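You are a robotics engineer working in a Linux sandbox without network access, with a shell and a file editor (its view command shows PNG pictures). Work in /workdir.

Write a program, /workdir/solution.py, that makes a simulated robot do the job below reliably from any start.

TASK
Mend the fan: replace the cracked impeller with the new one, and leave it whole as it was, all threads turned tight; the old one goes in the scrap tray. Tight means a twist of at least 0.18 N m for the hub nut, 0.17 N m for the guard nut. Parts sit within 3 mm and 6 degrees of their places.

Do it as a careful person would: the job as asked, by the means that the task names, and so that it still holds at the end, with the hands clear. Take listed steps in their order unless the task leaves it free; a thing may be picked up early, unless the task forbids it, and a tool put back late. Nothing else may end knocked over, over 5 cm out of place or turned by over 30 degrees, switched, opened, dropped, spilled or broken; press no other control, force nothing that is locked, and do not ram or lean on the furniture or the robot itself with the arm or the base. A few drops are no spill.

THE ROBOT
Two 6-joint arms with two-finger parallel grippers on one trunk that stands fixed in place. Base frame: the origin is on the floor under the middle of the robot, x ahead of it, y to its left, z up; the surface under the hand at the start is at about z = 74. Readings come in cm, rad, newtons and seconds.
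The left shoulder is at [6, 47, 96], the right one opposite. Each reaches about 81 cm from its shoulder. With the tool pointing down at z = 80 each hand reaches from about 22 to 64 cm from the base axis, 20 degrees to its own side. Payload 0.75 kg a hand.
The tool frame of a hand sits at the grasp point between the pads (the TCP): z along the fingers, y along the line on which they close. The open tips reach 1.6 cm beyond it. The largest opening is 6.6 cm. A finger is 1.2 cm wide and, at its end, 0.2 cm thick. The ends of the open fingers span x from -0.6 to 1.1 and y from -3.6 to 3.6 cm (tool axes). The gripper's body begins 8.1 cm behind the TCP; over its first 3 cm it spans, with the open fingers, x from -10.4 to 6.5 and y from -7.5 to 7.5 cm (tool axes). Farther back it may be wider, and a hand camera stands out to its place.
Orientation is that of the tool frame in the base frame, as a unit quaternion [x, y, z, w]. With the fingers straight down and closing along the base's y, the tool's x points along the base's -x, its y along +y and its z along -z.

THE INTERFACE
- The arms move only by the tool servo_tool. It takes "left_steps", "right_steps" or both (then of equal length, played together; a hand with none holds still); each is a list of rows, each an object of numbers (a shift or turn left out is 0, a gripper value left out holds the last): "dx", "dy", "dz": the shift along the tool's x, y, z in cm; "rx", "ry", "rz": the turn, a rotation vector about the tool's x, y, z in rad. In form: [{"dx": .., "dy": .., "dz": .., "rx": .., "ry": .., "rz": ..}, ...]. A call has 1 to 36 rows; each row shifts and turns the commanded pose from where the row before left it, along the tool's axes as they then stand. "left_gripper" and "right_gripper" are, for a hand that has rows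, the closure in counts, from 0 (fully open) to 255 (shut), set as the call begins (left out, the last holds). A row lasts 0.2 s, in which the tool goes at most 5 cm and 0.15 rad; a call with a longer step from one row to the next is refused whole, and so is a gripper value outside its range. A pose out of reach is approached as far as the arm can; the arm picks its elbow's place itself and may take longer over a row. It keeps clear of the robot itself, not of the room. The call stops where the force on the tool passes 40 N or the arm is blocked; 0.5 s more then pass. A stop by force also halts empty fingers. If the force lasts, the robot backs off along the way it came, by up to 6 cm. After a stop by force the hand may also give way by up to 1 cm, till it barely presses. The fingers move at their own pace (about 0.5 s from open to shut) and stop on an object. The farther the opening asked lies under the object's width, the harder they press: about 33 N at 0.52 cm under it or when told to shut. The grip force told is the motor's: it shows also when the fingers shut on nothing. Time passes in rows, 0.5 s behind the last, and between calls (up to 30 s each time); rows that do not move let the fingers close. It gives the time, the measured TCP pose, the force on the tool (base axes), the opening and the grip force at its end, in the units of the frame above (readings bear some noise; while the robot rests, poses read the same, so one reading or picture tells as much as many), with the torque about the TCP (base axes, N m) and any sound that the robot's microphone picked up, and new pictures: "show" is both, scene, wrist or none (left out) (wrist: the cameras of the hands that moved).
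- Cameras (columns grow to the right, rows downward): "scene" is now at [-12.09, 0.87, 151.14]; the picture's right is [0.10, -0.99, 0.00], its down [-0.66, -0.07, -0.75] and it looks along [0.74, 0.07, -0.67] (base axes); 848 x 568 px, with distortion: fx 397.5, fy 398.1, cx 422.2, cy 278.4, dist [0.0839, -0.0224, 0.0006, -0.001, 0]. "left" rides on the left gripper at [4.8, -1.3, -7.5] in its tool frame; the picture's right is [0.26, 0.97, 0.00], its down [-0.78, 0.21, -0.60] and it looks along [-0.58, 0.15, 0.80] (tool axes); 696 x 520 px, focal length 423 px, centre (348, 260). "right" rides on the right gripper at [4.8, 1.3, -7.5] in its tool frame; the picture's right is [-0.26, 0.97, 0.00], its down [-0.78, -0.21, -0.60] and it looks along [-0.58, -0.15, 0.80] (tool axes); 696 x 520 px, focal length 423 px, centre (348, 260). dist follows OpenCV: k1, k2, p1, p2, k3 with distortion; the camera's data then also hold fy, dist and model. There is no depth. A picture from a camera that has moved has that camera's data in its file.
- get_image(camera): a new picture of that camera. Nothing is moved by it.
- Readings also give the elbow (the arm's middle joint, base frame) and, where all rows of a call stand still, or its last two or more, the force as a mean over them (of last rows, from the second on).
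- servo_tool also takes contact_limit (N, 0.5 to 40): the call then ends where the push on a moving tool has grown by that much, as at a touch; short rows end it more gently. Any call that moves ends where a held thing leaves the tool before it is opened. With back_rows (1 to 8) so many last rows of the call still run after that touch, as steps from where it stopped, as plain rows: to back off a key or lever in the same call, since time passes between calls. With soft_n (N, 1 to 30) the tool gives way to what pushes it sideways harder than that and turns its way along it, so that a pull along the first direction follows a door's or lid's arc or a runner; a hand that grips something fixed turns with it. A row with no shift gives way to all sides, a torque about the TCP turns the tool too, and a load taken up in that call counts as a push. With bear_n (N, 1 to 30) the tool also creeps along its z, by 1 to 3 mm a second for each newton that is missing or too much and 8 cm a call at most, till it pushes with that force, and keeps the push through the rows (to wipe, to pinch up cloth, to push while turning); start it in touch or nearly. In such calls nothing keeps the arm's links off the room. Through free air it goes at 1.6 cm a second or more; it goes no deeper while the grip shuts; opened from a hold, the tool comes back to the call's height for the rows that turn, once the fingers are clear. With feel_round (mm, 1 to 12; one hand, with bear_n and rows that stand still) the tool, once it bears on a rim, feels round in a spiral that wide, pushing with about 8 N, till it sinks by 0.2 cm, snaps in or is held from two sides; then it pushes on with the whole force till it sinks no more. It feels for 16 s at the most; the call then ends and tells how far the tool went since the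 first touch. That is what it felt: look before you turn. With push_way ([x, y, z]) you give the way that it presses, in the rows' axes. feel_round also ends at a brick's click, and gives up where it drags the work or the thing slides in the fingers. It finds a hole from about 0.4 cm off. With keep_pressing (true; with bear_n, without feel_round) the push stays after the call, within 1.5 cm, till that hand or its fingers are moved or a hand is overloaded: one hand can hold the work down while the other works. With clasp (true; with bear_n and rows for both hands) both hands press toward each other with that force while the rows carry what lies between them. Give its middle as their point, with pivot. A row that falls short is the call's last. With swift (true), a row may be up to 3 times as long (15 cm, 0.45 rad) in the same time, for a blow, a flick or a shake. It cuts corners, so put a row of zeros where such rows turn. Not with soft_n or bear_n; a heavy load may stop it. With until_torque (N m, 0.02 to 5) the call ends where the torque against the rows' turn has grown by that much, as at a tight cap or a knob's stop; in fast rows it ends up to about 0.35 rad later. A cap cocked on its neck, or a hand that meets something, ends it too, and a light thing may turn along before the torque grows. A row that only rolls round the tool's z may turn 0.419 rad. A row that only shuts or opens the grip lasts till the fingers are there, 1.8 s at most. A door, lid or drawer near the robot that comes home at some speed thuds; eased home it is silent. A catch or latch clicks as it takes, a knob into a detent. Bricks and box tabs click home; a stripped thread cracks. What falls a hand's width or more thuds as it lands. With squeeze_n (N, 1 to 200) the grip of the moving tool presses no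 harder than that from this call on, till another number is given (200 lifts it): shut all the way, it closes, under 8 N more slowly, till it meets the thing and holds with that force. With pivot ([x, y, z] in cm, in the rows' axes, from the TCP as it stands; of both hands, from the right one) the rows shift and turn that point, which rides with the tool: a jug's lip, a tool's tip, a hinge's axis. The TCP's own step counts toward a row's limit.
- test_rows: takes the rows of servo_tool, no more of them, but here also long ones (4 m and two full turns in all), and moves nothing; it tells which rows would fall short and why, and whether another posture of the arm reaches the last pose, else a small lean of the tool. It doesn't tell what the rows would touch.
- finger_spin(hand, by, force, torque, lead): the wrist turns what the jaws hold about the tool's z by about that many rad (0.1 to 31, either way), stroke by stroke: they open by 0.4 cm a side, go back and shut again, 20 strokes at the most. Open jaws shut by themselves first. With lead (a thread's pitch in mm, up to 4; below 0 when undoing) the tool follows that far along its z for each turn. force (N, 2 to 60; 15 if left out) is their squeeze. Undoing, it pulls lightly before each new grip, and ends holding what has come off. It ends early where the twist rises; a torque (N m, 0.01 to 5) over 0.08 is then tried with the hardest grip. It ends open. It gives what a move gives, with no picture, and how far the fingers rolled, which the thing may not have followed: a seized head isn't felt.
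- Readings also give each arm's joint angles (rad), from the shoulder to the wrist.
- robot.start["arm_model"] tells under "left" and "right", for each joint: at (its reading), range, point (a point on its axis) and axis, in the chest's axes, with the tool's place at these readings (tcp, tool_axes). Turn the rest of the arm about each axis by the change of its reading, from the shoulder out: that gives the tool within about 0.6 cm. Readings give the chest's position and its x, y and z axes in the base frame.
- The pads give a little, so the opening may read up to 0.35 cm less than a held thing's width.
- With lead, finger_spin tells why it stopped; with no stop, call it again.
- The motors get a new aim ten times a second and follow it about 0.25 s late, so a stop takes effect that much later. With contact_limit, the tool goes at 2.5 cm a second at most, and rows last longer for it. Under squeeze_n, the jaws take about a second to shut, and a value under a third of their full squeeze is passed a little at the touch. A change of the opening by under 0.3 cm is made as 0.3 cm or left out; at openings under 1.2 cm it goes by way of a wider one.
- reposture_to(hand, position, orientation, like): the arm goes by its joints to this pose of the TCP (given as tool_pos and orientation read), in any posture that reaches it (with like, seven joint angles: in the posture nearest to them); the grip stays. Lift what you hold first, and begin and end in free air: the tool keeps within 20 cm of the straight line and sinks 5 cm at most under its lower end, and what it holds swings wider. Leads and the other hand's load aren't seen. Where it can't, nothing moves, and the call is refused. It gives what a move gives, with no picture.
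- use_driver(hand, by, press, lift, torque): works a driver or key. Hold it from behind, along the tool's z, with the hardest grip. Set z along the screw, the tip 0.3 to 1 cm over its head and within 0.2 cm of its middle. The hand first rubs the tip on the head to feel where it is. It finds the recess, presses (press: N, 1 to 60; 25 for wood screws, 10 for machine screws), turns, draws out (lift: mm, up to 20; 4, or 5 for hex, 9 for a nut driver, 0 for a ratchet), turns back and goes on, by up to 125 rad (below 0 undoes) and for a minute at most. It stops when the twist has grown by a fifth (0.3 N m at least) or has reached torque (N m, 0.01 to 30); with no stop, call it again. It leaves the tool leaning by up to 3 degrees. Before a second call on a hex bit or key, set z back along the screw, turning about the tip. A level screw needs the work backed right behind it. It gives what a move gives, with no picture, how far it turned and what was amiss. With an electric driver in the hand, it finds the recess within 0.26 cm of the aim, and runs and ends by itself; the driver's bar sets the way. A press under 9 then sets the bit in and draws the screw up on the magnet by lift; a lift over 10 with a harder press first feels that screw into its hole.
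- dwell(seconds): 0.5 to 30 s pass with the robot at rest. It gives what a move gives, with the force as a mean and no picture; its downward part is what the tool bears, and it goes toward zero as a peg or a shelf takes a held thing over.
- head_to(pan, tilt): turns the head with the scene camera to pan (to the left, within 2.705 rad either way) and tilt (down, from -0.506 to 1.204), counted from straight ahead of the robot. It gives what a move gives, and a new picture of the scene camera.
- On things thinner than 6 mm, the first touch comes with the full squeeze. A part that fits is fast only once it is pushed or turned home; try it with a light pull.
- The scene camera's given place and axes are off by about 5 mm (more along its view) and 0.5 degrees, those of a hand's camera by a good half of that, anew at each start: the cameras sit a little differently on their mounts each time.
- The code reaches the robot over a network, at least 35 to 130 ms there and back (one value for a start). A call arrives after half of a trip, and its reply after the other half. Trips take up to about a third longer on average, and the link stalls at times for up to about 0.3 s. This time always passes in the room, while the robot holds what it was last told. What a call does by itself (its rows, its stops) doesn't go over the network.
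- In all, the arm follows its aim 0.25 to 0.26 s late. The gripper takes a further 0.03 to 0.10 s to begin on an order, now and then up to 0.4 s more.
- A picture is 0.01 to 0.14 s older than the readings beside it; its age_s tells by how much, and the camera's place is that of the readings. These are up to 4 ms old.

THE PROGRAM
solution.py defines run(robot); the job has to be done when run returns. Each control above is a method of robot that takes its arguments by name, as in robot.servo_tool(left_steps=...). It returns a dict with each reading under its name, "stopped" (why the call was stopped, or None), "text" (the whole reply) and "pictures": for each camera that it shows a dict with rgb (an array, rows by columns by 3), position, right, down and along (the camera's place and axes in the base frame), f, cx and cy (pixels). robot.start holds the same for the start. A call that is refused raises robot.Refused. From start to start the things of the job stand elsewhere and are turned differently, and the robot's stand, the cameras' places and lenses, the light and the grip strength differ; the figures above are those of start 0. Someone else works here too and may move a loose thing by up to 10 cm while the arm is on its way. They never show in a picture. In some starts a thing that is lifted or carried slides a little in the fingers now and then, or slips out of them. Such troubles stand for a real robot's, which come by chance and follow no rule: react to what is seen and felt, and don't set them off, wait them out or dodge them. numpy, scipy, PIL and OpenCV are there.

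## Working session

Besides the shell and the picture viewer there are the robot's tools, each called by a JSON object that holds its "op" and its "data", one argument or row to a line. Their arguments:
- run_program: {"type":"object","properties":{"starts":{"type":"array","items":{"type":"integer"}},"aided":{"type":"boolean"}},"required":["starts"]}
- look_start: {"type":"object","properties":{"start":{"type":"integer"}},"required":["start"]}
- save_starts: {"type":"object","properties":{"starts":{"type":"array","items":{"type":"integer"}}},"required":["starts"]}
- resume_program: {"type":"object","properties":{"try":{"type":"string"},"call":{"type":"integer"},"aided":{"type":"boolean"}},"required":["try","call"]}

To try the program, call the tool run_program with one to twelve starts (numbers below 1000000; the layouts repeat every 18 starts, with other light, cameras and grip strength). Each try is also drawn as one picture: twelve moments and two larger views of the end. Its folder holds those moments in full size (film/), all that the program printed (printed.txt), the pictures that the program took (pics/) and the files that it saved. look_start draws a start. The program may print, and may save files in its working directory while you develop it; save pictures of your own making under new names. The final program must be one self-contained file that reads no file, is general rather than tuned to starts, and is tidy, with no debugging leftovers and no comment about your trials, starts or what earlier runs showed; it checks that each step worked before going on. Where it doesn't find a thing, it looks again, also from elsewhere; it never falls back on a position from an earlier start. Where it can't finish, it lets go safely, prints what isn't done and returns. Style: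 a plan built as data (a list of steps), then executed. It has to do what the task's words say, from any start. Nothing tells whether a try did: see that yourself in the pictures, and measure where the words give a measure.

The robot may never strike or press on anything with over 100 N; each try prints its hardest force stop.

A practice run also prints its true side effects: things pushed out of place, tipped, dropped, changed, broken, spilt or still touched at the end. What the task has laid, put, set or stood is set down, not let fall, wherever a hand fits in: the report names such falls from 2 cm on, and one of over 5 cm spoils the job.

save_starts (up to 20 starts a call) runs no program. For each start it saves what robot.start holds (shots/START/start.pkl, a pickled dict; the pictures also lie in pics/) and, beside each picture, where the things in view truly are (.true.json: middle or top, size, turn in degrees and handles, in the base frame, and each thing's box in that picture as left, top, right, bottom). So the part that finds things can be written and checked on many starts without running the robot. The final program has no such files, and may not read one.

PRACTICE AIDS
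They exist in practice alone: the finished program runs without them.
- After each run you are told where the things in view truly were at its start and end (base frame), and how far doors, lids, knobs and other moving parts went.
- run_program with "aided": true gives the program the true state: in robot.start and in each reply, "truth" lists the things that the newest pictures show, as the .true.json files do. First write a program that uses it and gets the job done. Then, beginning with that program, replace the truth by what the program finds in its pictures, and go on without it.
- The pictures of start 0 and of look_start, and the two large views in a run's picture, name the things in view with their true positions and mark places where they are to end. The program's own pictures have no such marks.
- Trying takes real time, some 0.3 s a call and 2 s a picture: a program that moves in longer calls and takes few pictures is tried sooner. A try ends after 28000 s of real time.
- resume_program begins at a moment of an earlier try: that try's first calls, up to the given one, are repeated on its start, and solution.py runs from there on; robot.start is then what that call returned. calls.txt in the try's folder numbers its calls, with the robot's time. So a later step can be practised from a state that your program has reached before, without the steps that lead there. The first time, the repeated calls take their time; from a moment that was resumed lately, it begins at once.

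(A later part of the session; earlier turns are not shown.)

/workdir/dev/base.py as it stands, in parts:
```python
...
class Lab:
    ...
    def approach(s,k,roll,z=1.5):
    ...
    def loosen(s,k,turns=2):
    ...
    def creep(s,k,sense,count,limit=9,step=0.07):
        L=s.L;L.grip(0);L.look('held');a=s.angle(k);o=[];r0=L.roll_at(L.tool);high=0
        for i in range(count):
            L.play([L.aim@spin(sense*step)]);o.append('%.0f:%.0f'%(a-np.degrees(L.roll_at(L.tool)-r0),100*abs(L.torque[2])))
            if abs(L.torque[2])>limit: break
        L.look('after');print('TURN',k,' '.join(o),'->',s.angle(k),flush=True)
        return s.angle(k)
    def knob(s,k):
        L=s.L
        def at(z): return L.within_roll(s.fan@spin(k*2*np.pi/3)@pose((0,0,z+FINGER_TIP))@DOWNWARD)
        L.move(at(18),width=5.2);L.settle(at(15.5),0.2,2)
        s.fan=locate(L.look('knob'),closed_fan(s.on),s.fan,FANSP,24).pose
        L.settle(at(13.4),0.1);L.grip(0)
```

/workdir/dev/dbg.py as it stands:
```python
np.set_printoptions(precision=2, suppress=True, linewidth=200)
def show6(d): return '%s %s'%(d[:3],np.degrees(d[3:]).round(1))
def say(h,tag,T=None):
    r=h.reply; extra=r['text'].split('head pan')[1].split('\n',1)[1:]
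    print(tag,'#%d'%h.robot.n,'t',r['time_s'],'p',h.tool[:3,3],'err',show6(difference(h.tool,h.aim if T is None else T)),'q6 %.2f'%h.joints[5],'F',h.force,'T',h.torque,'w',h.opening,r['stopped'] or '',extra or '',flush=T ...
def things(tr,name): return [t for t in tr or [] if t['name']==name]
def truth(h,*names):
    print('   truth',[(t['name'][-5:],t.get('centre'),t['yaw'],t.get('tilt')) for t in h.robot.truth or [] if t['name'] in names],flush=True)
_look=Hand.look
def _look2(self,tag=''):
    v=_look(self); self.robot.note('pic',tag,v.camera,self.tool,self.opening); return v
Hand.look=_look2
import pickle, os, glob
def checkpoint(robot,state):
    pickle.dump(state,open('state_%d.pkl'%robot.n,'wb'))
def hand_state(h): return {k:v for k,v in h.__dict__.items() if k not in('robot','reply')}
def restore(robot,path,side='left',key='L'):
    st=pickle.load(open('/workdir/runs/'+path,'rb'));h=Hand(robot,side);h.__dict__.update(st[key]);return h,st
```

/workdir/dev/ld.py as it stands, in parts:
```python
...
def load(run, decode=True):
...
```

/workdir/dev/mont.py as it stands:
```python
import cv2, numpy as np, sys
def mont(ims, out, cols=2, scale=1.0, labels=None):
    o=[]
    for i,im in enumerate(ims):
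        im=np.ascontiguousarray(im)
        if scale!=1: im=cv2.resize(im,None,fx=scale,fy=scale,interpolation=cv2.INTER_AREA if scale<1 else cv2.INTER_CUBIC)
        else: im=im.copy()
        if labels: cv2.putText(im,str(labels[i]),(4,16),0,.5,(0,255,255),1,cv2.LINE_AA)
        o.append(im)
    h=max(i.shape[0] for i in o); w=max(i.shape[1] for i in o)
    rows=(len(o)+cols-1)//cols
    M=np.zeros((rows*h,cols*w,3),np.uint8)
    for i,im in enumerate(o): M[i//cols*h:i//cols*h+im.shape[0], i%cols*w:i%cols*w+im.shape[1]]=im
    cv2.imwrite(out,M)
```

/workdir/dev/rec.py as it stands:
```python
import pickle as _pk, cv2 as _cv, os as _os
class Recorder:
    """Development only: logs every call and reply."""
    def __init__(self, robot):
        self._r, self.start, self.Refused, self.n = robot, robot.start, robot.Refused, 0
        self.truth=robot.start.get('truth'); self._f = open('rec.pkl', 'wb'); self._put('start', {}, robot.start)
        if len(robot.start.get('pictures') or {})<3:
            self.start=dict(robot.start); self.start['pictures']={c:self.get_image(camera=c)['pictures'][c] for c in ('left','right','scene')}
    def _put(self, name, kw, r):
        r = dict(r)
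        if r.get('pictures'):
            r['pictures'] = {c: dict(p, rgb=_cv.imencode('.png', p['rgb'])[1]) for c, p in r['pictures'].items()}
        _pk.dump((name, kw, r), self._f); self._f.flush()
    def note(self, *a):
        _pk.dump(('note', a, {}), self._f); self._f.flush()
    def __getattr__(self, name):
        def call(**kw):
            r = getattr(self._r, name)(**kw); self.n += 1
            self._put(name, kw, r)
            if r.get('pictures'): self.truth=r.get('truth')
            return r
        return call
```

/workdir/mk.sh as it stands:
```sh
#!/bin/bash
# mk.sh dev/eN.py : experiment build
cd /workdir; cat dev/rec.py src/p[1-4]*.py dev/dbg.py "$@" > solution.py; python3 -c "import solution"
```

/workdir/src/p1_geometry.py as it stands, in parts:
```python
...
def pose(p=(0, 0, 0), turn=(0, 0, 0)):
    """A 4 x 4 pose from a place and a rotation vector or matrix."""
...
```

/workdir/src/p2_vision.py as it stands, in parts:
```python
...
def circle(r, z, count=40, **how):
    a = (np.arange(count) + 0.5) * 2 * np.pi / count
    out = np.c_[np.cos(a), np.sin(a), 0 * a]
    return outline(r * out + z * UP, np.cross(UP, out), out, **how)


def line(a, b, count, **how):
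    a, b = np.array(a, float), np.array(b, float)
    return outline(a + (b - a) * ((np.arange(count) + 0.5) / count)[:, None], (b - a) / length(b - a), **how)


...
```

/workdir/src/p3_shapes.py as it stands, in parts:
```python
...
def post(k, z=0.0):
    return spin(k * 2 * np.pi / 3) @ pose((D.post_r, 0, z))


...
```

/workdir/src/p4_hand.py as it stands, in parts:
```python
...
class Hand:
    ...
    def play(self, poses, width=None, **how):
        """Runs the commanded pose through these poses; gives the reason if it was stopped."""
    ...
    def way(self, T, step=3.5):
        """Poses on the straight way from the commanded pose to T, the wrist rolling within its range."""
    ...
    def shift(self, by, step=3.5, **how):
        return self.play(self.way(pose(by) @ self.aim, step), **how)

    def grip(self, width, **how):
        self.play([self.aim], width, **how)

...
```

{"op": "run_program", "data": {
  "starts": [10,28,46,64,82,100],
  "aided": true
}}

```text
start 10: the program ran to its end; ended at 228 s after 175 calls; force stops 0; side effects: none; picture: runs/029_start10/film.png
truly, at the start (base frame, cm): fan frame middle [44.7, 23.4, 79.7], turned -74.0 degrees; new impeller middle [67.6, 50.6, 76.0], turned -39.0 degrees; fan guard middle [45.7, 23.7, 86.3], turned -74.0 degrees; hub nut middle [44.7, 23.4, 85.0], turned -74.0 degrees; guard nut middle [54.2, 26.1, 85.7], turned -74.0 degrees; guard nut middle [37.6, 30.3, 85.7], turned -74.0 degrees; guard nut middle [42.3, 13.8, 85.7], turned -74.0 degrees; cracked impeller middle [44.7, 23.4, 81.8], turned -74.0 degrees; fan scrap top [43.4, -19.7, 74.4], turned -112.0 degrees; scrap tray middle [43.4, -19.7, 75.7], turned -112.0 degrees
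truly, at the end (base frame, cm): fan frame middle [43.8, 24.0, 79.7], turned -75.0 degrees; new impeller middle [67.6, 50.6, 76.0], turned -39.0 degrees; fan guard middle [44.9, 24.3, 86.3], turned -75.0 degrees; hub nut middle [43.8, 24.0, 85.0], turned -75.0 degrees; guard nut middle [53.4, 26.6, 85.9], turned -140.0 degrees; guard nut middle [36.8, 30.9, 85.9], turned -143.0 degrees; guard nut middle [41.3, 14.4, 85.7], turned -33.0 degrees; cracked impeller middle [43.8, 24.0, 81.8], turned -75.0 degrees; fan scrap top [43.4, -19.7, 74.4], turned -112.0 degrees; scrap tray middle [43.4, -19.7, 75.7], turned -112.0 degrees; leaflet middle [82.4, 5.2, 87.3], turned -82.0 degrees
loosened 1 0 -68.0
loosened 0 0 -65.0
variant 0
  [-1. -1.  1.]  [ -0.  -0. -17.]  [-2. -6.  7.]  [  1.  -2. -16.]  [-2. -5.  8.]  [  1.  -1. -14.]  [-2. -5.  7.]  [-2. -4.  8.]moved [-0.14 -0.41  0.07]
TURN 2 2:16 5:16 8:26 10:43 13:51 16:56 19:42 22:49 25:32 28:38 31:45 33:49 -> 12.0
  [0. 0. 1.]  [  0.  -1. -17.]  [-2. -6.  8.]  [  0.   1. -15.]  [-2. -6.  8.]  [  1.  -1. -15.]  [-2. -6.  7.]  [-1. -6.  7.]moved [-0.18 -0.49  0.05]
TURN 2 10:26 13:47 16:26 19:8 22:4 25:4 28:6 31:5 33:7 36:8 39:5 42:6 -> 42.0

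start 28: the program crashed; ended at 141 s after 102 calls; force stops 0; side effects: none; picture: runs/029_start28/film.png
truly, at the start (base frame, cm): fan frame middle [44.7, 23.4, 79.7], turned -74.0 degrees; new impeller middle [67.6, 50.6, 76.0], turned -39.0 degrees; fan guard middle [45.7, 23.7, 86.3], turned -74.0 degrees; hub nut middle [44.7, 23.4, 85.0], turned -74.0 degrees; guard nut middle [54.2, 26.1, 85.7], turned -74.0 degrees; guard nut middle [37.6, 30.2, 85.7], turned -74.0 degrees; guard nut middle [42.3, 13.8, 85.7], turned -74.0 degrees; cracked impeller middle [44.7, 23.4, 81.8], turned -74.0 degrees; fan scrap top [43.4, -19.8, 74.4], turned -112.0 degrees; scrap tray middle [43.4, -19.8, 75.7], turned -112.0 degrees
truly, at the end (base frame, cm): fan frame middle [44.5, 26.3, 79.7], turned -77.0 degrees; new impeller middle [67.6, 50.6, 76.0], turned -39.0 degrees; fan guard middle [45.5, 26.5, 86.3], turned -77.0 degrees; hub nut middle [44.5, 26.3, 85.0], turned -77.0 degrees; guard nut middle [54.2, 28.5, 85.9], turned -142.0 degrees; guard nut middle [37.8, 33.5, 85.9], turned -145.0 degrees; guard nut middle [41.7, 16.8, 85.7], turned -76.0 degrees; cracked impeller middle [44.6, 26.3, 81.8], turned -77.0 degrees; fan scrap top [43.4, -19.8, 74.4], turned -112.0 degrees; scrap tray middle [43.4, -19.8, 75.7], turned -112.0 degrees; leaflet middle [82.4, 5.2, 87.3], turned -82.0 degrees
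loosened 1 0 -68.0
loosened 0 0 -65.0
variant 1
  [12.  8.  0.]  [ 7.  3. -9.]  [11. -1.  4.]  [  7.  -1. -12.]  [ 8. -6.  7.]  [  6.  -2. -14.]  [ 4. -7.  7.]  [ -2. -13.   2.]moved [-2.8  -0.84  0.07]
Traceback (most recent call last):
  File "solution.py", line 630, in run
    s.approach(2,1.0);a=s.creep(2,-1,12,step=0.05);L.grip(3.2);L.shift((0,0,3))
    ~~~~~~~~~~^^^^^^^
  File "solution.py", line 581, in approach
    nut=s.centre(nut,2.7,roll,0.2)
  File "solution.py", line 569, in centre
    if f.support<0.5: raise Trouble('lost')
                      ^^^^^^^^^^^^^^^^^^^^^
<run_path>.Trouble: lost

start 46: the program crashed; ended at 161 s after 108 calls; force stops 0; side effects: none; picture: runs/029_start46/film.png
truly, at the start (base frame, cm): fan frame middle [44.7, 23.4, 79.7], turned -74.0 degrees; new impeller middle [67.6, 50.6, 76.0], turned -39.0 degrees; fan guard middle [45.7, 23.7, 86.3], turned -74.0 degrees; hub nut middle [44.7, 23.4, 85.0], turned -74.0 degrees; guard nut middle [54.2, 26.1, 85.7], turned -74.0 degrees; guard nut middle [37.6, 30.2, 85.7], turned -74.0 degrees; guard nut middle [42.3, 13.8, 85.7], turned -74.0 degrees; cracked impeller middle [44.7, 23.4, 81.8], turned -74.0 degrees; fan scrap top [43.4, -19.8, 74.4], turned -112.0 degrees; scrap tray middle [43.4, -19.8, 75.7], turned -112.0 degrees
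truly, at the end (base frame, cm): fan frame middle [45.0, 28.4, 79.7], turned -75.0 degrees; new impeller middle [67.6, 50.6, 76.0], turned -39.0 degrees; fan guard middle [46.0, 28.7, 86.3], turned -75.0 degrees; hub nut middle [45.0, 28.4, 85.0], turned -75.0 degrees; guard nut middle [54.6, 31.0, 85.9], turned -139.0 degrees; guard nut middle [38.0, 35.4, 85.9], turned -143.0 degrees; guard nut middle [42.5, 18.8, 85.7], turned -74.0 degrees; cracked impeller middle [45.1, 28.4, 81.8], turned -75.0 degrees; fan scrap top [43.4, -19.8, 74.4], turned -112.0 degrees; scrap tray middle [43.4, -19.8, 75.7], turned -112.0 degrees; leaflet middle [82.4, 5.2, 87.3], turned -82.0 degrees
loosened 1 0 -68.0
loosened 0 0 -64.0
variant 2
  [  4. -16.   3.]  [ 8. 13. -1.]  [  4. -16.   5.]  [ 6. 14.  1.]  [  6. -15.   3.]  [ 7. 13.  0.]  [  2. -13.   1.]  [ -2. -14.   2.]moved [-4.97 -0.93 -0.03]
Traceback (most recent call last):
  File "solution.py", line 630, in run
    s.approach(2,1.0);a=s.creep(2,-1,12,step=0.05);L.grip(3.2);L.shift((0,0,3))
    ~~~~~~~~~~^^^^^^^
  File "solution.py", line 581, in approach
    nut=s.centre(nut,2.7,roll,0.2)
  File "solution.py", line 569, in centre
    if f.support<0.5: raise Trouble('lost')
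                      ^^^^^^^^^^^^^^^^^^^^^
<run_path>.Trouble: lost

start 64: the program ran to its end; ended at 185 s after 143 calls; force stops 0; side effects: none; picture: runs/029_start64/film.png
truly, at the start (base frame, cm): fan frame middle [44.7, 23.4, 79.7], turned -74.0 degrees; new impeller middle [67.6, 50.6, 76.0], turned -39.0 degrees; fan guard middle [45.7, 23.7, 86.3], turned -74.0 degrees; hub nut middle [44.7, 23.4, 85.0], turned -74.0 degrees; guard nut middle [54.2, 26.1, 85.7], turned -74.0 degrees; guard nut middle [37.6, 30.2, 85.7], turned -74.0 degrees; guard nut middle [42.3, 13.8, 85.7], turned -74.0 degrees; cracked impeller middle [44.7, 23.4, 81.8], turned -74.0 degrees; fan scrap top [43.4, -19.8, 74.4], turned -112.0 degrees; scrap tray middle [43.4, -19.8, 75.7], turned -112.0 degrees
truly, at the end (base frame, cm): fan frame middle [44.2, 23.7, 79.7], turned -74.0 degrees; new impeller middle [67.6, 50.6, 76.0], turned -39.0 degrees; fan guard middle [45.2, 24.0, 86.3], turned -74.0 degrees; hub nut middle [44.2, 23.7, 85.0], turned -74.0 degrees; guard nut middle [53.8, 26.4, 85.9], turned -139.0 degrees; guard nut middle [37.2, 30.6, 85.9], turned -142.0 degrees; guard nut middle [41.8, 14.1, 85.7], turned -42.0 degrees; cracked impeller middle [44.2, 23.7, 81.8], turned -74.0 degrees; fan scrap top [43.4, -19.8, 74.4], turned -112.0 degrees; scrap tray middle [43.4, -19.8, 75.7], turned -112.0 degrees; leaflet middle [82.4, 5.2, 87.3], turned -82.0 degrees
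loosened 1 0 -67.0
loosened 0 0 -64.0
variant 3
TURN 2 3:18 7:18 11:48 14:58 -> 12.0
  [ 1. -0.  1.]  [  0.  -0. -16.]  [-3. -7.  8.]  [ -0.  -1. -16.]  [-3. -9.  7.]  [  2.  -2. -16.]  [-2. -7.  9.]  [-2. -5.  9.]moved [-0.15 -0.5   0.05]
TURN 2 10:28 12:50 15:35 18:41 21:44 24:52 27:10 30:7 33:7 36:5 39:6 42:7 -> 32.0

start 82: the program crashed; ended at 169 s after 121 calls; force stops 0; side effects: none; picture: runs/029_start82/film.png
truly, at the start (base frame, cm): fan frame middle [44.7, 23.4, 79.7], turned -74.0 degrees; new impeller middle [67.6, 50.6, 76.0], turned -39.0 degrees; fan guard middle [45.7, 23.7, 86.3], turned -74.0 degrees; hub nut middle [44.7, 23.4, 85.0], turned -74.0 degrees; guard nut middle [54.2, 26.1, 85.7], turned -74.0 degrees; guard nut middle [37.6, 30.2, 85.7], turned -74.0 degrees; guard nut middle [42.3, 13.8, 85.7], turned -74.0 degrees; cracked impeller middle [44.7, 23.4, 81.8], turned -74.0 degrees; fan scrap top [43.4, -19.8, 74.4], turned -112.0 degrees; scrap tray middle [43.4, -19.8, 75.7], turned -112.0 degrees
truly, at the end (base frame, cm): fan frame middle [44.7, 26.5, 79.7], turned -76.0 degrees; new impeller middle [67.6, 50.6, 76.0], turned -39.0 degrees; fan guard middle [45.7, 26.7, 86.3], turned -76.0 degrees; hub nut middle [44.7, 26.5, 85.0], turned -76.0 degrees; guard nut middle [54.3, 28.8, 85.9], turned -140.0 degrees; guard nut middle [37.9, 33.6, 85.9], turned -144.0 degrees; guard nut middle [41.9, 17.0, 85.7], turned -68.0 degrees; cracked impeller middle [44.7, 26.5, 81.8], turned -76.0 degrees; fan scrap top [43.4, -19.8, 74.4], turned -112.0 degrees; scrap tray middle [43.4, -19.8, 75.7], turned -112.0 degrees; leaflet middle [82.4, 5.2, 87.3], turned -82.0 degrees
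loosened 1 0 -68.0
loosened 0 0 -64.0
variant 4
TURN 2 3:18 7:20 11:44 14:57 -> 11.0
  [12.  7.  0.]  [  6.   2. -13.]  [ 8. -3.  5.]  [  6.  -1. -13.]  [ 8. -3.  6.]  [  7.  -1. -13.]  [ 5. -8.  9.]  [ -3. -16.   4.]moved [-3.02 -0.76  0.07]
Traceback (most recent call last):
  File "solution.py", line 630, in run
    s.approach(2,1.0);a=s.creep(2,-1,12,step=0.05);L.grip(3.2);L.shift((0,0,3))
    ~~~~~~~~~~^^^^^^^
  File "solution.py", line 581, in approach
    nut=s.centre(nut,2.7,roll,0.2)
  File "solution.py", line 569, in centre
    if f.support<0.5: raise Trouble('lost')
                      ^^^^^^^^^^^^^^^^^^^^^
<run_path>.Trouble: lost

start 100: the program crashed; ended at 195 s after 128 calls; force stops 0; side effects: none; picture: runs/029_start100/film.png
truly, at the start (base frame, cm): fan frame middle [44.7, 23.4, 79.7], turned -74.0 degrees; new impeller middle [67.6, 50.6, 76.0], turned -39.0 degrees; fan guard middle [45.7, 23.7, 86.3], turned -74.0 degrees; hub nut middle [44.7, 23.4, 85.0], turned -74.0 degrees; guard nut middle [54.2, 26.1, 85.7], turned -74.0 degrees; guard nut middle [37.6, 30.2, 85.7], turned -74.0 degrees; guard nut middle [42.3, 13.8, 85.7], turned -74.0 degrees; cracked impeller middle [44.7, 23.4, 81.8], turned -74.0 degrees; fan scrap top [43.4, -19.8, 74.4], turned -112.0 degrees; scrap tray middle [43.4, -19.8, 75.7], turned -112.0 degrees
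truly, at the end (base frame, cm): fan frame middle [45.1, 28.6, 79.7], turned -75.0 degrees; new impeller middle [67.6, 50.6, 76.0], turned -39.0 degrees; fan guard middle [46.1, 28.9, 86.3], turned -75.0 degrees; hub nut middle [45.1, 28.6, 85.0], turned -75.0 degrees; guard nut middle [54.7, 31.1, 85.9], turned -140.0 degrees; guard nut middle [38.2, 35.6, 85.9], turned -144.0 degrees; guard nut middle [42.6, 19.1, 85.7], turned -67.0 degrees; cracked impeller middle [45.2, 28.6, 81.8], turned -75.0 degrees; fan scrap top [43.4, -19.8, 74.4], turned -112.0 degrees; scrap tray middle [43.4, -19.8, 75.7], turned -112.0 degrees; leaflet middle [82.4, 5.2, 87.3], turned -82.0 degrees
loosened 1 0 -69.0
loosened 0 0 -65.0
variant 5
TURN 2 4:13 7:20 11:46 15:51 -> 11.0
  [  3. -19.   4.]  [ 8. 12.  0.]  [  4. -17.   3.]  [ 6. 15.  1.]  [  4. -15.   2.]  [ 6. 14.  1.]  [  2. -14.   1.]  [ -3. -16.   3.]moved [-5.22 -0.95 -0.1 ]
Traceback (most recent call last):
  File "solution.py", line 630, in run
    s.approach(2,1.0);a=s.creep(2,-1,12,step=0.05);L.grip(3.2);L.shift((0,0,3))
    ~~~~~~~~~~^^^^^^^
  File "solution.py", line 581, in approach
    nut=s.centre(nut,2.7,roll,0.2)
  File "solution.py", line 569, in centre
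    if f.support<0.5: raise Trouble('lost')
                      ^^^^^^^^^^^^^^^^^^^^^
<run_path>.Trouble: lost
```

```bash
cd /workdir && cat > dev/e24.py <<'E'
def run(robot):
    s=Lab(robot);L=s.L;v=s.variant%6
    def work(kind,bias):
        s.knob(2);P=s.fan@post(2);R=P[:3,:3];base=L.aim;p0=L.tool[:3,3]
        def go(x,y,z): L.play(L.way(pose(R@np.array([x,y,z]))@base,0.7));L.grip(0);print(' ',(R.T@L.force).round(0),end='')
        x=0
        for i in range(3):
            if bias: x=(R.T@(L.tool[:3,3]-p0))[0]-bias
            if kind=='up': go(x,0,0);go(x,0,1.6)
            elif kind=='side': go(x,1.6,0);go(x,-1.6,0)
            else: go(x,0,0);go(x,1.2,1.3);go(x,0,0);go(x,-1.2,1.3)
        go(x,0,0)
        go((R.T@(L.tool[:3,3]-p0))[0],0,0)
        print('moved',R.T@(L.tool[:3,3]-p0));s.fan=pose((L.tool[:3,3]-p0)*[1,1,0])@s.fan;L.grip(5.2);L.shift((0,0,3))
    s.loosen(1);s.loosen(0)
    print('variant',v)
    if v>=3: s.approach(2,1.0);a=s.creep(2,-1,4);L.grip(3.2);L.shift((0,0,3))
    for t in range(2):
        work(*[('both',2.5),('up',2.5),('side',2.5)][v%3])
        s.approach(2,1.0);a=s.creep(2,-1,12,step=0.05);L.grip(3.2);L.shift((0,0,3))
        if a>18: break
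E
./mk.sh dev/base.py dev/e24.py
```

```text
(no output)
```

{"op": "run_program", "data": {
  "starts": [10,28,46,64,82,100],
  "aided": true
}}

```text
start 10: the program ran to its end; ended at 193 s after 142 calls; force stops 0; side effects: none; picture: runs/030_start10/film.png
truly, at the start (base frame, cm): fan frame middle [44.7, 23.4, 79.7], turned -74.0 degrees; new impeller middle [67.6, 50.6, 76.0], turned -39.0 degrees; fan guard middle [45.7, 23.7, 86.3], turned -74.0 degrees; hub nut middle [44.7, 23.4, 85.0], turned -74.0 degrees; guard nut middle [54.2, 26.1, 85.7], turned -74.0 degrees; guard nut middle [37.6, 30.3, 85.7], turned -74.0 degrees; guard nut middle [42.3, 13.8, 85.7], turned -74.0 degrees; cracked impeller middle [44.7, 23.4, 81.8], turned -74.0 degrees; fan scrap top [43.4, -19.7, 74.4], turned -112.0 degrees; scrap tray middle [43.4, -19.7, 75.7], turned -112.0 degrees
truly, at the end (base frame, cm): fan frame middle [45.0, 28.2, 79.7], turned -76.0 degrees; new impeller middle [67.6, 50.6, 76.0], turned -39.0 degrees; fan guard middle [46.0, 28.5, 86.3], turned -76.0 degrees; hub nut middle [45.0, 28.2, 85.0], turned -76.0 degrees; guard nut middle [54.6, 30.5, 85.9], turned -141.0 degrees; guard nut middle [38.2, 35.3, 85.9], turned -146.0 degrees; guard nut middle [42.2, 18.7, 85.7], turned -40.0 degrees; cracked impeller middle [45.0, 28.2, 81.8], turned -76.0 degrees; fan scrap top [43.4, -19.7, 74.4], turned -112.0 degrees; scrap tray middle [43.4, -19.7, 75.7], turned -112.0 degrees; leaflet middle [82.4, 5.2, 87.3], turned -82.0 degrees
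loosened 1 0 -70.0
loosened 0 0 -64.0
variant 0
  [10.  8.  0.]  [  3.  -6. -13.]  [5. 4. 2.]  [ 4. 11. -9.]  [ 7. -6. -2.]  [  4.  -6. -12.]  [5. 3. 3.]  [ 5. 10. -9.]  [ 7. -8.  0.]  [  3.  -6. -13.]  [5. 4. 4.]  [ 4. 10. -9.]  [  0. -13.   3.]  [ -3. -16.   5.]moved [-4.74 -0.86  0.17]
TURN 2 4:14 7:14 10:10 13:17 15:21 18:11 21:7 24:8 27:5 30:10 33:5 36:5 -> 36.0

start 28: the program ran to its end; ended at 244 s after 182 calls; force stops 0; side effects: none; picture: runs/030_start28/film.png
truly, at the start (base frame, cm): fan frame middle [44.7, 23.4, 79.7], turned -74.0 degrees; new impeller middle [67.6, 50.6, 76.0], turned -39.0 degrees; fan guard middle [45.7, 23.7, 86.3], turned -74.0 degrees; hub nut middle [44.7, 23.4, 85.0], turned -74.0 degrees; guard nut middle [54.2, 26.1, 85.7], turned -74.0 degrees; guard nut middle [37.6, 30.2, 85.7], turned -74.0 degrees; guard nut middle [42.3, 13.8, 85.7], turned -74.0 degrees; cracked impeller middle [44.7, 23.4, 81.8], turned -74.0 degrees; fan scrap top [43.4, -19.8, 74.4], turned -112.0 degrees; scrap tray middle [43.4, -19.8, 75.7], turned -112.0 degrees
truly, at the end (base frame, cm): fan frame middle [44.0, 27.5, 79.7], turned -79.0 degrees; new impeller middle [67.6, 50.6, 76.0], turned -39.0 degrees; fan guard middle [45.0, 27.7, 86.3], turned -78.0 degrees; hub nut middle [44.0, 27.5, 85.0], turned -79.0 degrees; guard nut middle [53.7, 29.4, 85.9], turned -143.0 degrees; guard nut middle [37.5, 34.9, 85.9], turned -147.0 degrees; guard nut middle [40.8, 18.1, 85.7], turned -40.0 degrees; cracked impeller middle [44.0, 27.5, 81.8], turned -79.0 degrees; fan scrap top [43.4, -19.8, 74.4], turned -112.0 degrees; scrap tray middle [43.4, -19.8, 75.7], turned -112.0 degrees; leaflet middle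 [82.4, 5.2, 87.3], turned -82.0 degrees
loosened 1 0 -68.0
loosened 0 0 -64.0
variant 1
  [10.  8. -0.]  [  7.   4. -10.]  [ 8. -1.  5.]  [  6.  -0. -14.]  [ 6. -5.  6.]  [  5.  -1. -13.]  [ 4. -7.  7.]  [ -2. -13.   4.]moved [-1.86 -0.89  0.11]
TURN 2 3:18 6:14 9:24 11:41 14:48 17:52 20:48 23:34 26:41 29:44 31:53 34:48 -> 14.0
  [9. 6. 0.]  [  6.   4. -12.]  [ 6. -4.  8.]  [  6.  -1. -14.]  [ 6. -6.  8.]  [  6.  -0. -14.]  [ 4. -7.  8.]  [ -1. -13.   7.]moved [-1.96 -0.78  0.05]
TURN 2 11:24 13:36 16:44 19:30 23:10 25:9 28:7 31:9 34:7 37:2 40:8 43:4 -> 39.0

start 46: the program ran to its end; ended at 183 s after 131 calls; force stops 0; side effects: none; picture: runs/030_start46/film.png
truly, at the start (base frame, cm): fan frame middle [44.7, 23.4, 79.7], turned -74.0 degrees; new impeller middle [67.6, 50.6, 76.0], turned -39.0 degrees; fan guard middle [45.7, 23.7, 86.3], turned -74.0 degrees; hub nut middle [44.7, 23.4, 85.0], turned -74.0 degrees; guard nut middle [54.2, 26.1, 85.7], turned -74.0 degrees; guard nut middle [37.6, 30.2, 85.7], turned -74.0 degrees; guard nut middle [42.3, 13.8, 85.7], turned -74.0 degrees; cracked impeller middle [44.7, 23.4, 81.8], turned -74.0 degrees; fan scrap top [43.4, -19.8, 74.4], turned -112.0 degrees; scrap tray middle [43.4, -19.8, 75.7], turned -112.0 degrees
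truly, at the end (base frame, cm): fan frame middle [44.9, 27.1, 79.7], turned -76.0 degrees; new impeller middle [67.6, 50.6, 76.0], turned -39.0 degrees; fan guard middle [45.8, 27.4, 86.3], turned -75.0 degrees; hub nut middle [44.9, 27.1, 85.0], turned -76.0 degrees; guard nut middle [54.5, 29.6, 85.9], turned -139.0 degrees; guard nut middle [38.0, 34.2, 85.9], turned -144.0 degrees; guard nut middle [42.2, 17.6, 85.7], turned -41.0 degrees; cracked impeller middle [44.9, 27.1, 81.8], turned -76.0 degrees; fan scrap top [43.4, -19.8, 74.4], turned -112.0 degrees; scrap tray middle [43.4, -19.8, 75.7], turned -112.0 degrees; leaflet middle [82.4, 5.2, 87.3], turned -82.0 degrees
loosened 1 0 -68.0
loosened 0 0 -64.0
variant 2
  [  3. -16.   4.]  [ 8. 11. -0.]  [  4. -17.   3.]  [ 8. 13.  0.]  [  2. -18.   3.]  [ 7. 13.  0.]  [  3. -11.  -0.]  [ -2. -13.   2.]moved [-3.72 -0.78 -0.01]
TURN 2 3:14 6:15 9:14 12:32 14:50 18:13 20:6 23:5 26:8 29:5 32:10 34:6 -> 35.0

start 64: the program ran to its end; ended at 213 s after 163 calls; force stops 0; side effects: none; picture: runs/030_start64/film.png
truly, at the start (base frame, cm): fan frame middle [44.7, 23.4, 79.7], turned -74.0 degrees; new impeller middle [67.6, 50.6, 76.0], turned -39.0 degrees; fan guard middle [45.7, 23.7, 86.3], turned -74.0 degrees; hub nut middle [44.7, 23.4, 85.0], turned -74.0 degrees; guard nut middle [54.2, 26.1, 85.7], turned -74.0 degrees; guard nut middle [37.6, 30.2, 85.7], turned -74.0 degrees; guard nut middle [42.3, 13.8, 85.7], turned -74.0 degrees; cracked impeller middle [44.7, 23.4, 81.8], turned -74.0 degrees; fan scrap top [43.4, -19.8, 74.4], turned -112.0 degrees; scrap tray middle [43.4, -19.8, 75.7], turned -112.0 degrees
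truly, at the end (base frame, cm): fan frame middle [44.9, 27.5, 79.7], turned -77.0 degrees; new impeller middle [67.6, 50.6, 76.0], turned -39.0 degrees; fan guard middle [45.9, 27.8, 86.3], turned -76.0 degrees; hub nut middle [44.9, 27.5, 85.0], turned -76.0 degrees; guard nut middle [54.5, 29.8, 85.9], turned -140.0 degrees; guard nut middle [38.1, 34.7, 85.9], turned -144.0 degrees; guard nut middle [42.1, 18.0, 85.7], turned -35.0 degrees; cracked impeller middle [44.9, 27.6, 81.8], turned -77.0 degrees; fan scrap top [43.4, -19.8, 74.4], turned -112.0 degrees; scrap tray middle [43.4, -19.8, 75.7], turned -112.0 degrees; leaflet middle [82.4, 5.2, 87.3], turned -82.0 degrees
loosened 1 0 -68.0
loosened 0 0 -63.0
variant 3
TURN 2 3:13 7:18 11:45 14:52 -> 11.0
  [10.  8.  1.]  [  5.  -6. -12.]  [7. 3. 5.]  [  6.   9. -10.]  [ 6. -9.  0.]  [  3.  -6. -12.]  [5. 3. 3.]  [ 4. 11. -9.]  [ 7. -7. -1.]  [  3.  -7. -12.]  [6. 3. 4.]  [  5.  10. -10.]  [  2. -11.   2.]  [ -2. -14.   6.]moved [-4.14 -0.84  0.11]
TURN 2 11:15 14:31 16:29 20:11 23:8 25:7 28:7 31:8 34:6 37:8 40:7 43:9 -> 42.0

start 82: the program ran to its end; ended at 190 s after 141 calls; force stops 0; side effects: none; picture: runs/030_start82/film.png
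truly, at the start (base frame, cm): fan frame middle [44.7, 23.4, 79.7], turned -74.0 degrees; new impeller middle [67.6, 50.6, 76.0], turned -39.0 degrees; fan guard middle [45.7, 23.7, 86.3], turned -74.0 degrees; hub nut middle [44.7, 23.4, 85.0], turned -74.0 degrees; guard nut middle [54.2, 26.1, 85.7], turned -74.0 degrees; guard nut middle [37.6, 30.2, 85.7], turned -74.0 degrees; guard nut middle [42.3, 13.8, 85.7], turned -74.0 degrees; cracked impeller middle [44.7, 23.4, 81.8], turned -74.0 degrees; fan scrap top [43.4, -19.8, 74.4], turned -112.0 degrees; scrap tray middle [43.4, -19.8, 75.7], turned -112.0 degrees
truly, at the end (base frame, cm): fan frame middle [44.4, 26.1, 79.7], turned -76.0 degrees; new impeller middle [67.6, 50.6, 76.0], turned -39.0 degrees; fan guard middle [45.4, 26.4, 86.3], turned -76.0 degrees; hub nut middle [44.4, 26.1, 85.0], turned -76.0 degrees; guard nut middle [54.0, 28.5, 85.9], turned -140.0 degrees; guard nut middle [37.6, 33.2, 85.9], turned -144.0 degrees; guard nut middle [41.7, 16.6, 85.7], turned -41.0 degrees; cracked impeller middle [44.4, 26.1, 81.8], turned -76.0 degrees; fan scrap top [43.4, -19.8, 74.4], turned -112.0 degrees; scrap tray middle [43.4, -19.8, 75.7], turned -112.0 degrees; leaflet middle [82.4, 5.2, 87.3], turned -82.0 degrees
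loosened 1 0 -68.0
loosened 0 0 -64.0
variant 4
TURN 2 3:10 7:19 11:43 14:54 -> 12.0
  [11.  7.  0.]  [  6.   2. -12.]  [ 7. -4.  5.]  [  4.  -1. -15.]  [ 7. -4.  5.]  [  5.  -1. -14.]  [ 3. -8.  8.]  [ -3. -14.   5.]moved [-2.58 -0.89  0.07]
TURN 2 10:31 13:36 16:36 18:43 21:54 25:19 28:9 30:10 33:6 36:6 39:10 42:6 -> 35.0

start 100: the program ran to its end; ended at 213 s after 151 calls; force stops 0; side effects: none; picture: runs/030_start100/film.png
truly, at the start (base frame, cm): fan frame middle [44.7, 23.4, 79.7], turned -74.0 degrees; new impeller middle [67.6, 50.6, 76.0], turned -39.0 degrees; fan guard middle [45.7, 23.7, 86.3], turned -74.0 degrees; hub nut middle [44.7, 23.4, 85.0], turned -74.0 degrees; guard nut middle [54.2, 26.1, 85.7], turned -74.0 degrees; guard nut middle [37.6, 30.2, 85.7], turned -74.0 degrees; guard nut middle [42.3, 13.8, 85.7], turned -74.0 degrees; cracked impeller middle [44.7, 23.4, 81.8], turned -74.0 degrees; fan scrap top [43.4, -19.8, 74.4], turned -112.0 degrees; scrap tray middle [43.4, -19.8, 75.7], turned -112.0 degrees
truly, at the end (base frame, cm): fan frame middle [44.6, 27.2, 79.7], turned -75.0 degrees; new impeller middle [67.6, 50.6, 76.0], turned -39.0 degrees; fan guard middle [45.6, 27.5, 86.3], turned -75.0 degrees; hub nut middle [44.6, 27.2, 85.0], turned -75.0 degrees; guard nut middle [54.2, 29.8, 85.9], turned -140.0 degrees; guard nut middle [37.6, 34.2, 85.9], turned -141.0 degrees; guard nut middle [42.1, 17.7, 85.7], turned -40.0 degrees; cracked impeller middle [44.6, 27.2, 81.8], turned -75.0 degrees; fan scrap top [43.4, -19.8, 74.4], turned -112.0 degrees; scrap tray middle [43.4, -19.8, 75.7], turned -112.0 degrees; leaflet middle [82.4, 5.2, 87.3], turned -82.0 degrees
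loosened 1 0 -66.0
loosened 0 0 -66.0
variant 5
TURN 2 3:15 7:21 11:46 15:50 -> 11.0
  [  3. -16.   2.]  [ 7. 13. -0.]  [  2. -18.   3.]  [ 6. 14. -0.]  [  2. -17.   1.]  [ 6. 13.  1.]  [  2. -13.   0.]  [ -4. -15.   2.]moved [-3.79 -1.04 -0.09]
TURN 2 10:20 12:37 15:36 18:47 21:52 24:11 27:10 30:3 33:5 36:6 39:8 41:5 -> 34.0
```

```bash
cd /workdir
ls shots/0 shots/0/pics; python3 - <<'E'
import json,glob,numpy as np
for s in range(18):
    T={}
    for f in glob.glob(f'/workdir/shots/{s}/pics/*.true.json'):
        d=json.load(open(f))
        d=d if isinstance(d,list) else d.get('things',d)
        for t in d: T.setdefault(t['name'],t)
    g=lambda n:(T[n].get('centre') or T[n].get('top'))[:2]+[T[n]['yaw']] if n in T else None
    print(s,'fan',g('fan frame'),'new',g('new impeller'),'tray',g('scrap tray'),'leaf',g('leaflet'),[k for k in T if k not in('fan frame','new impeller','scrap tray','leaflet','guard nut','hub nut','fan guard','cracked impeller','fan scrap')])
print(T['leaflet'])
E
```

```text
shots/0:
pics
start.pkl

shots/0/pics:
000_left.json
000_left.png
000_left.true.json
000_right.json
000_right.png
000_right.true.json
000_scene.json
000_scene.png
000_scene.true.json
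0 fan [46.2, 12.3, -112.0] new [46.9, 45.8, 107.0] tray [43.3, -22.5, -118.0] leaf None []
1 fan [41.7, 22.0, -71.0] new [52.4, 58.6, 141.0] tray [37.0, -15.7, -89.0] leaf [73.5, 12.2, -105.0] []
2 fan [43.2, 6.6, -107.0] new [53.1, 45.7, 138.0] tray [36.4, -22.1, -86.0] leaf None []
3 fan [40.3, 10.6, -91.0] new [42.1, 39.6, -129.0] tray [38.5, -18.6, -73.0] leaf [68.0, 14.0, -94.0] []
4 fan [42.0, 5.8, -72.0] new [41.7, 37.0, -171.0] tray [37.2, -24.1, -91.0] leaf [71.7, 3.8, -102.0] []
5 fan [45.9, 16.4, -116.0] new [47.8, 45.2, -92.0] tray [40.0, -12.1, -97.0] leaf [75.3, 8.1, -82.0] []
6 fan [46.7, 9.0, -123.0] new [41.2, 35.9, -107.0] tray [44.4, -24.6, -83.0] leaf None []
7 fan [41.9, 10.3, -114.0] new [50.1, 44.4, -118.0] tray [39.0, -17.6, -77.0] leaf None []
8 fan [43.3, 16.9, -136.0] new [48.2, 54.4, 114.0] tray [37.3, -16.5, -103.0] leaf [71.2, 18.3, -91.0] []
9 fan [39.2, 12.1, -62.0] new [36.5, 38.3, 103.0] tray [42.1, -22.1, -121.0] leaf [68.0, 16.1, -91.0] []
10 fan [44.7, 23.4, -74.0] new [67.6, 50.6, -39.0] tray [43.4, -19.7, -112.0] leaf None []
11 fan [38.8, 5.1, -152.0] new [34.7, 42.7, -58.0] tray [39.6, -25.7, -117.0] leaf None []
12 fan [37.2, 10.9, -111.0] new [34.3, 43.9, -84.0] tray [43.5, -17.1, -87.0] leaf [65.5, 24.4, -84.0] []
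13 fan [43.5, 16.4, -126.0] new [52.3, 42.8, -81.0] tray [46.4, -18.1, -81.0] leaf None []
14 fan [41.7, 9.4, -87.0] new [39.5, 38.4, -8.0] tray [41.8, -25.2, -64.0] leaf [75.2, 7.6, -86.0] []
15 fan [35.5, -0.5, -89.0] new [37.8, 28.5, -177.0] tray [36.9, -30.0, -86.0] leaf [72.0, 7.4, -88.0] []
16 fan [38.4, 7.4, -61.0] new [51.4, 34.4, 90.0] tray [45.6, -26.2, -86.0] leaf [70.2, -6.0, -89.0] []
17 fan [46.9, 13.2, -120.0] new [48.2, 46.0, 138.0] tray [42.2, -16.0, -110.0] leaf None []Traceback (most recent call last):
  File "<stdin>", line 10, in <module>
KeyError: 'leaflet'
```

```bash
cd /workdir && python3 - <<'E'
import sys; sys.path.insert(0,'dev')
from mont import *
import pickle,cv2
ims=[]
for s in range(12):
    st=pickle.load(open(f'shots/{s}/start.pkl','rb'));ims.append(st['pictures']['scene']['rgb'][40:460,:,::-1])
mont(ims,'v/a.png',3,0.72,[str(i) for i in range(12)])
E
```

```text
(no output)
```

View /workdir/v/a.png

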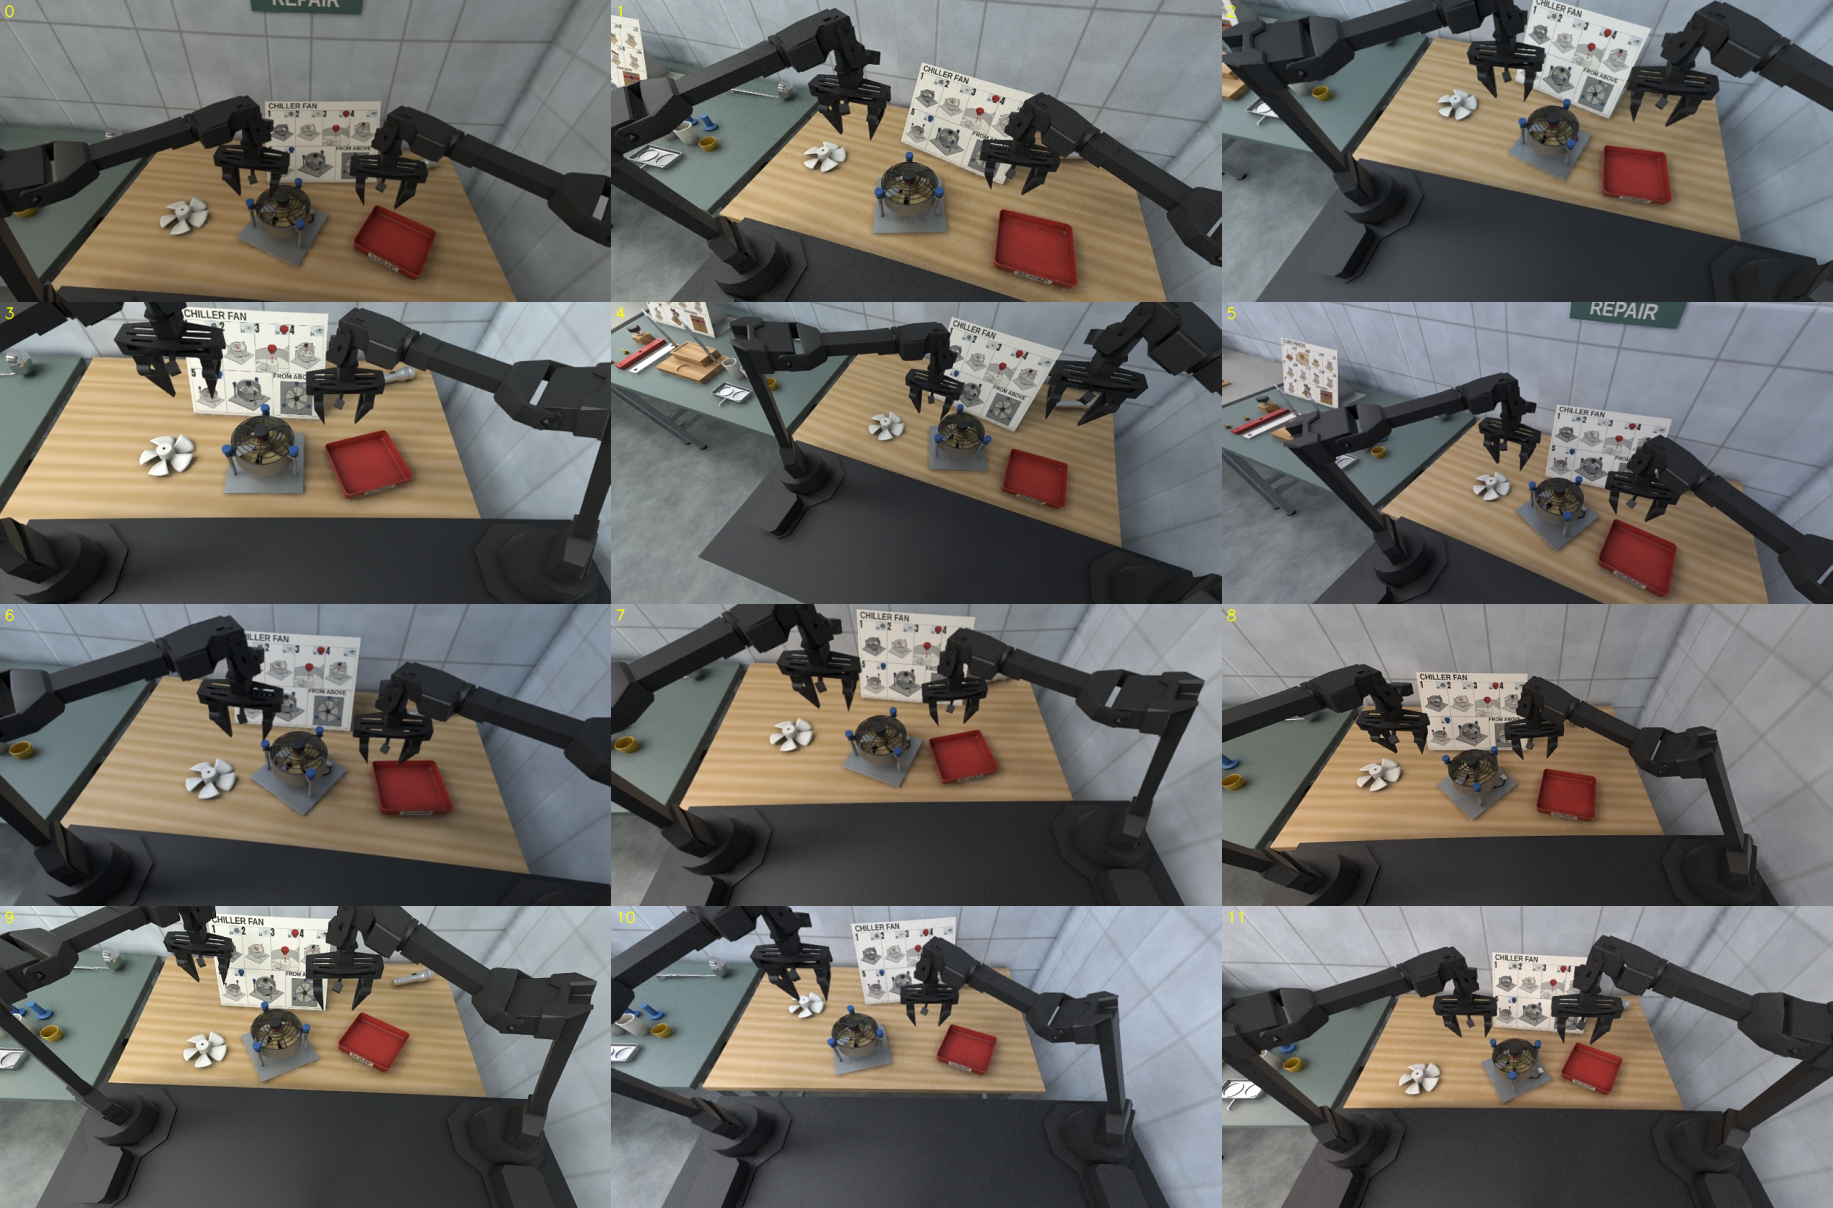

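```bash
cd /workdir && cat dev/top.py; python3 - <<'E'
import sys; sys.path.insert(0,'dev')
from mont import *
import pickle,cv2,numpy as np
ims=[]
for s in range(18):
    st=pickle.load(open(f'shots/{s}/start.pkl','rb'));p=st['pictures']['scene']
    if s==0: print({k:v for k,v in p.items() if k!='rgb'}); print(list(st))
    X,Y=np.meshgrid(np.arange(100,10,-0.25),np.arange(90,-60,-0.25),indexing='ij')
    R=np.array([p['right'],p['down'],p['along']]);d=(np.stack([X,Y,0*X+74],-1)-p['position'])@R.T
    K=np.array([[p['f'],0,p['cx']-.5],[0,p['fy'],p['cy']-.5],[0,0,1]])
    u=cv2.projectPoints(d.reshape(-1,3),np.zeros(3),np.zeros(3),K,np.array(p['dist']))[0].reshape(*X.shape,2).astype(np.float32)
    im=cv2.remap(p['rgb'][:,:,::-1].copy(),u,None,cv2.INTER_LINEAR)
    for x in (20,30,60): cv2.line(im,(0,(100-x)*4),(600,(100-x)*4),(0,255,0),1)
    for y in (70,0): cv2.line(im,((90-y)*4,0),((90-y)*4,400),(0,255,0),1)
    cv2.circle(im,((90-47)*4,94*4),57*4,(255,255,0),1);cv2.circle(im,((90+47)*4,94*4),69*4,(255,0,255),1)
    ims.append(im)
mont(ims,'v/a.png',3,0.9,[str(i) for i in range(18)])
E
```

```text
import json,pickle,numpy as np,cv2,sys
sys.path.insert(0,'dev')
from mont import *
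def proj(c,P):
    d=np.asarray(P,float)-c['position']
    x=d@c['right'];y=d@c['down'];z=d@c['along']
    x=x/z;y=y/z
    if 'dist' in c:
        k1,k2,p1,p2,k3=c['dist'];r2=x*x+y*y;g=1+k1*r2+k2*r2*r2+k3*r2**3
        x,y=x*g+2*p1*x*y+p2*(r2+2*x*x),y*g+p1*(r2+2*y*y)+2*p2*x*y
    return np.stack([c['cx']+c['f']*x,c['cy']+c.get('fy',c['f'])*y],-1)
ims=[]
for s in range(18):
    t=json.load(open(f'shots/{s}/pics/000_scene.true.json'))['things']
    d=pickle.load(open(f'shots/{s}/start.pkl','rb'))
    D=lambda x,sg=1:round(float(np.hypot(x['centre'][0]-6,x['centre'][1]-47*sg)),1)
    g=lambda n:[x for x in t if x['name']==n]
    print(s,'fan',D(g('fan frame')[0]),D(g('fan frame')[0],-1),'nuts',[(D(x),D(x,-1)) for x in g('guard nut')],'imp',D(g('new impeller')[0]),'tray',D(g('scrap tray')[0]),D(g('scrap tray')[0],-1))
    c=d['pictures']['scene'];k=3.5
    X,Y=np.meshgrid(95-np.arange(int(80*k))/k,90-np.arange(int(150*k))/k,indexing='ij')
    uv=proj(c,np.stack([X,Y,X*0+74],-1)).astype(np.float32)
    im=cv2.remap(c['rgb'][:,:,::-1].copy(),uv[...,0],uv[...,1],cv2.INTER_LINEAR)
    P=lambda x,y:(int((90-y)*k),int((95-x)*k))
    for sg in(1,-1): cv2.circle(im,P(6,47*sg),int(58*k),(0,255,0),1)
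    for x in range(20,95,10): cv2.putText(im,str(x),P(x,90),0,.35,(0,255,255),1); cv2.line(im,P(x,90),P(x,87),(0,255,255))
    for y in range(-50,90,10): cv2.putText(im,str(y),P(16,y),0,.35,(0,255,255),1); cv2.line(im,P(15,y),P(18,y),(0,255,255))
    ims.append(im)
mont(ims,'v/a.png',3,1,list(range(18)))
{'position': array([-12.09,   0.87, 151.14]), 'right': array([ 0.1  , -0.995,  0.   ]), 'down': array([-0.6619, -0.0665, -0.7466]), 'along': array([ 0.7429,  0.0747, -0.6653]), 'f': 397.5, 'cx': 422.2, 'cy': 278.4, 'fy': 398.1, 'dist': array([ 0.0839, -0.0224,  0.0006, -0.001 ,  0.    ]), 'model': 'radial', 'age_s': 0.045}
['stopped', 'text', 'time_s', 'left_tool_pos', 'left_orientation', 'left_wrist_force', 'left_torque', 'left_opening', 'left_grip_force', 'left_joint angles', 'left_elbow', 'right_tool_pos', 'right_orientation', 'right_wrist_force', 'right_torque', 'right_opening', 'right_grip_force', 'right_joint angles', 'right_elbow', 'chest position', 'chest axes', 'head pan, tilt', 'pictures', 'arm_model']
```

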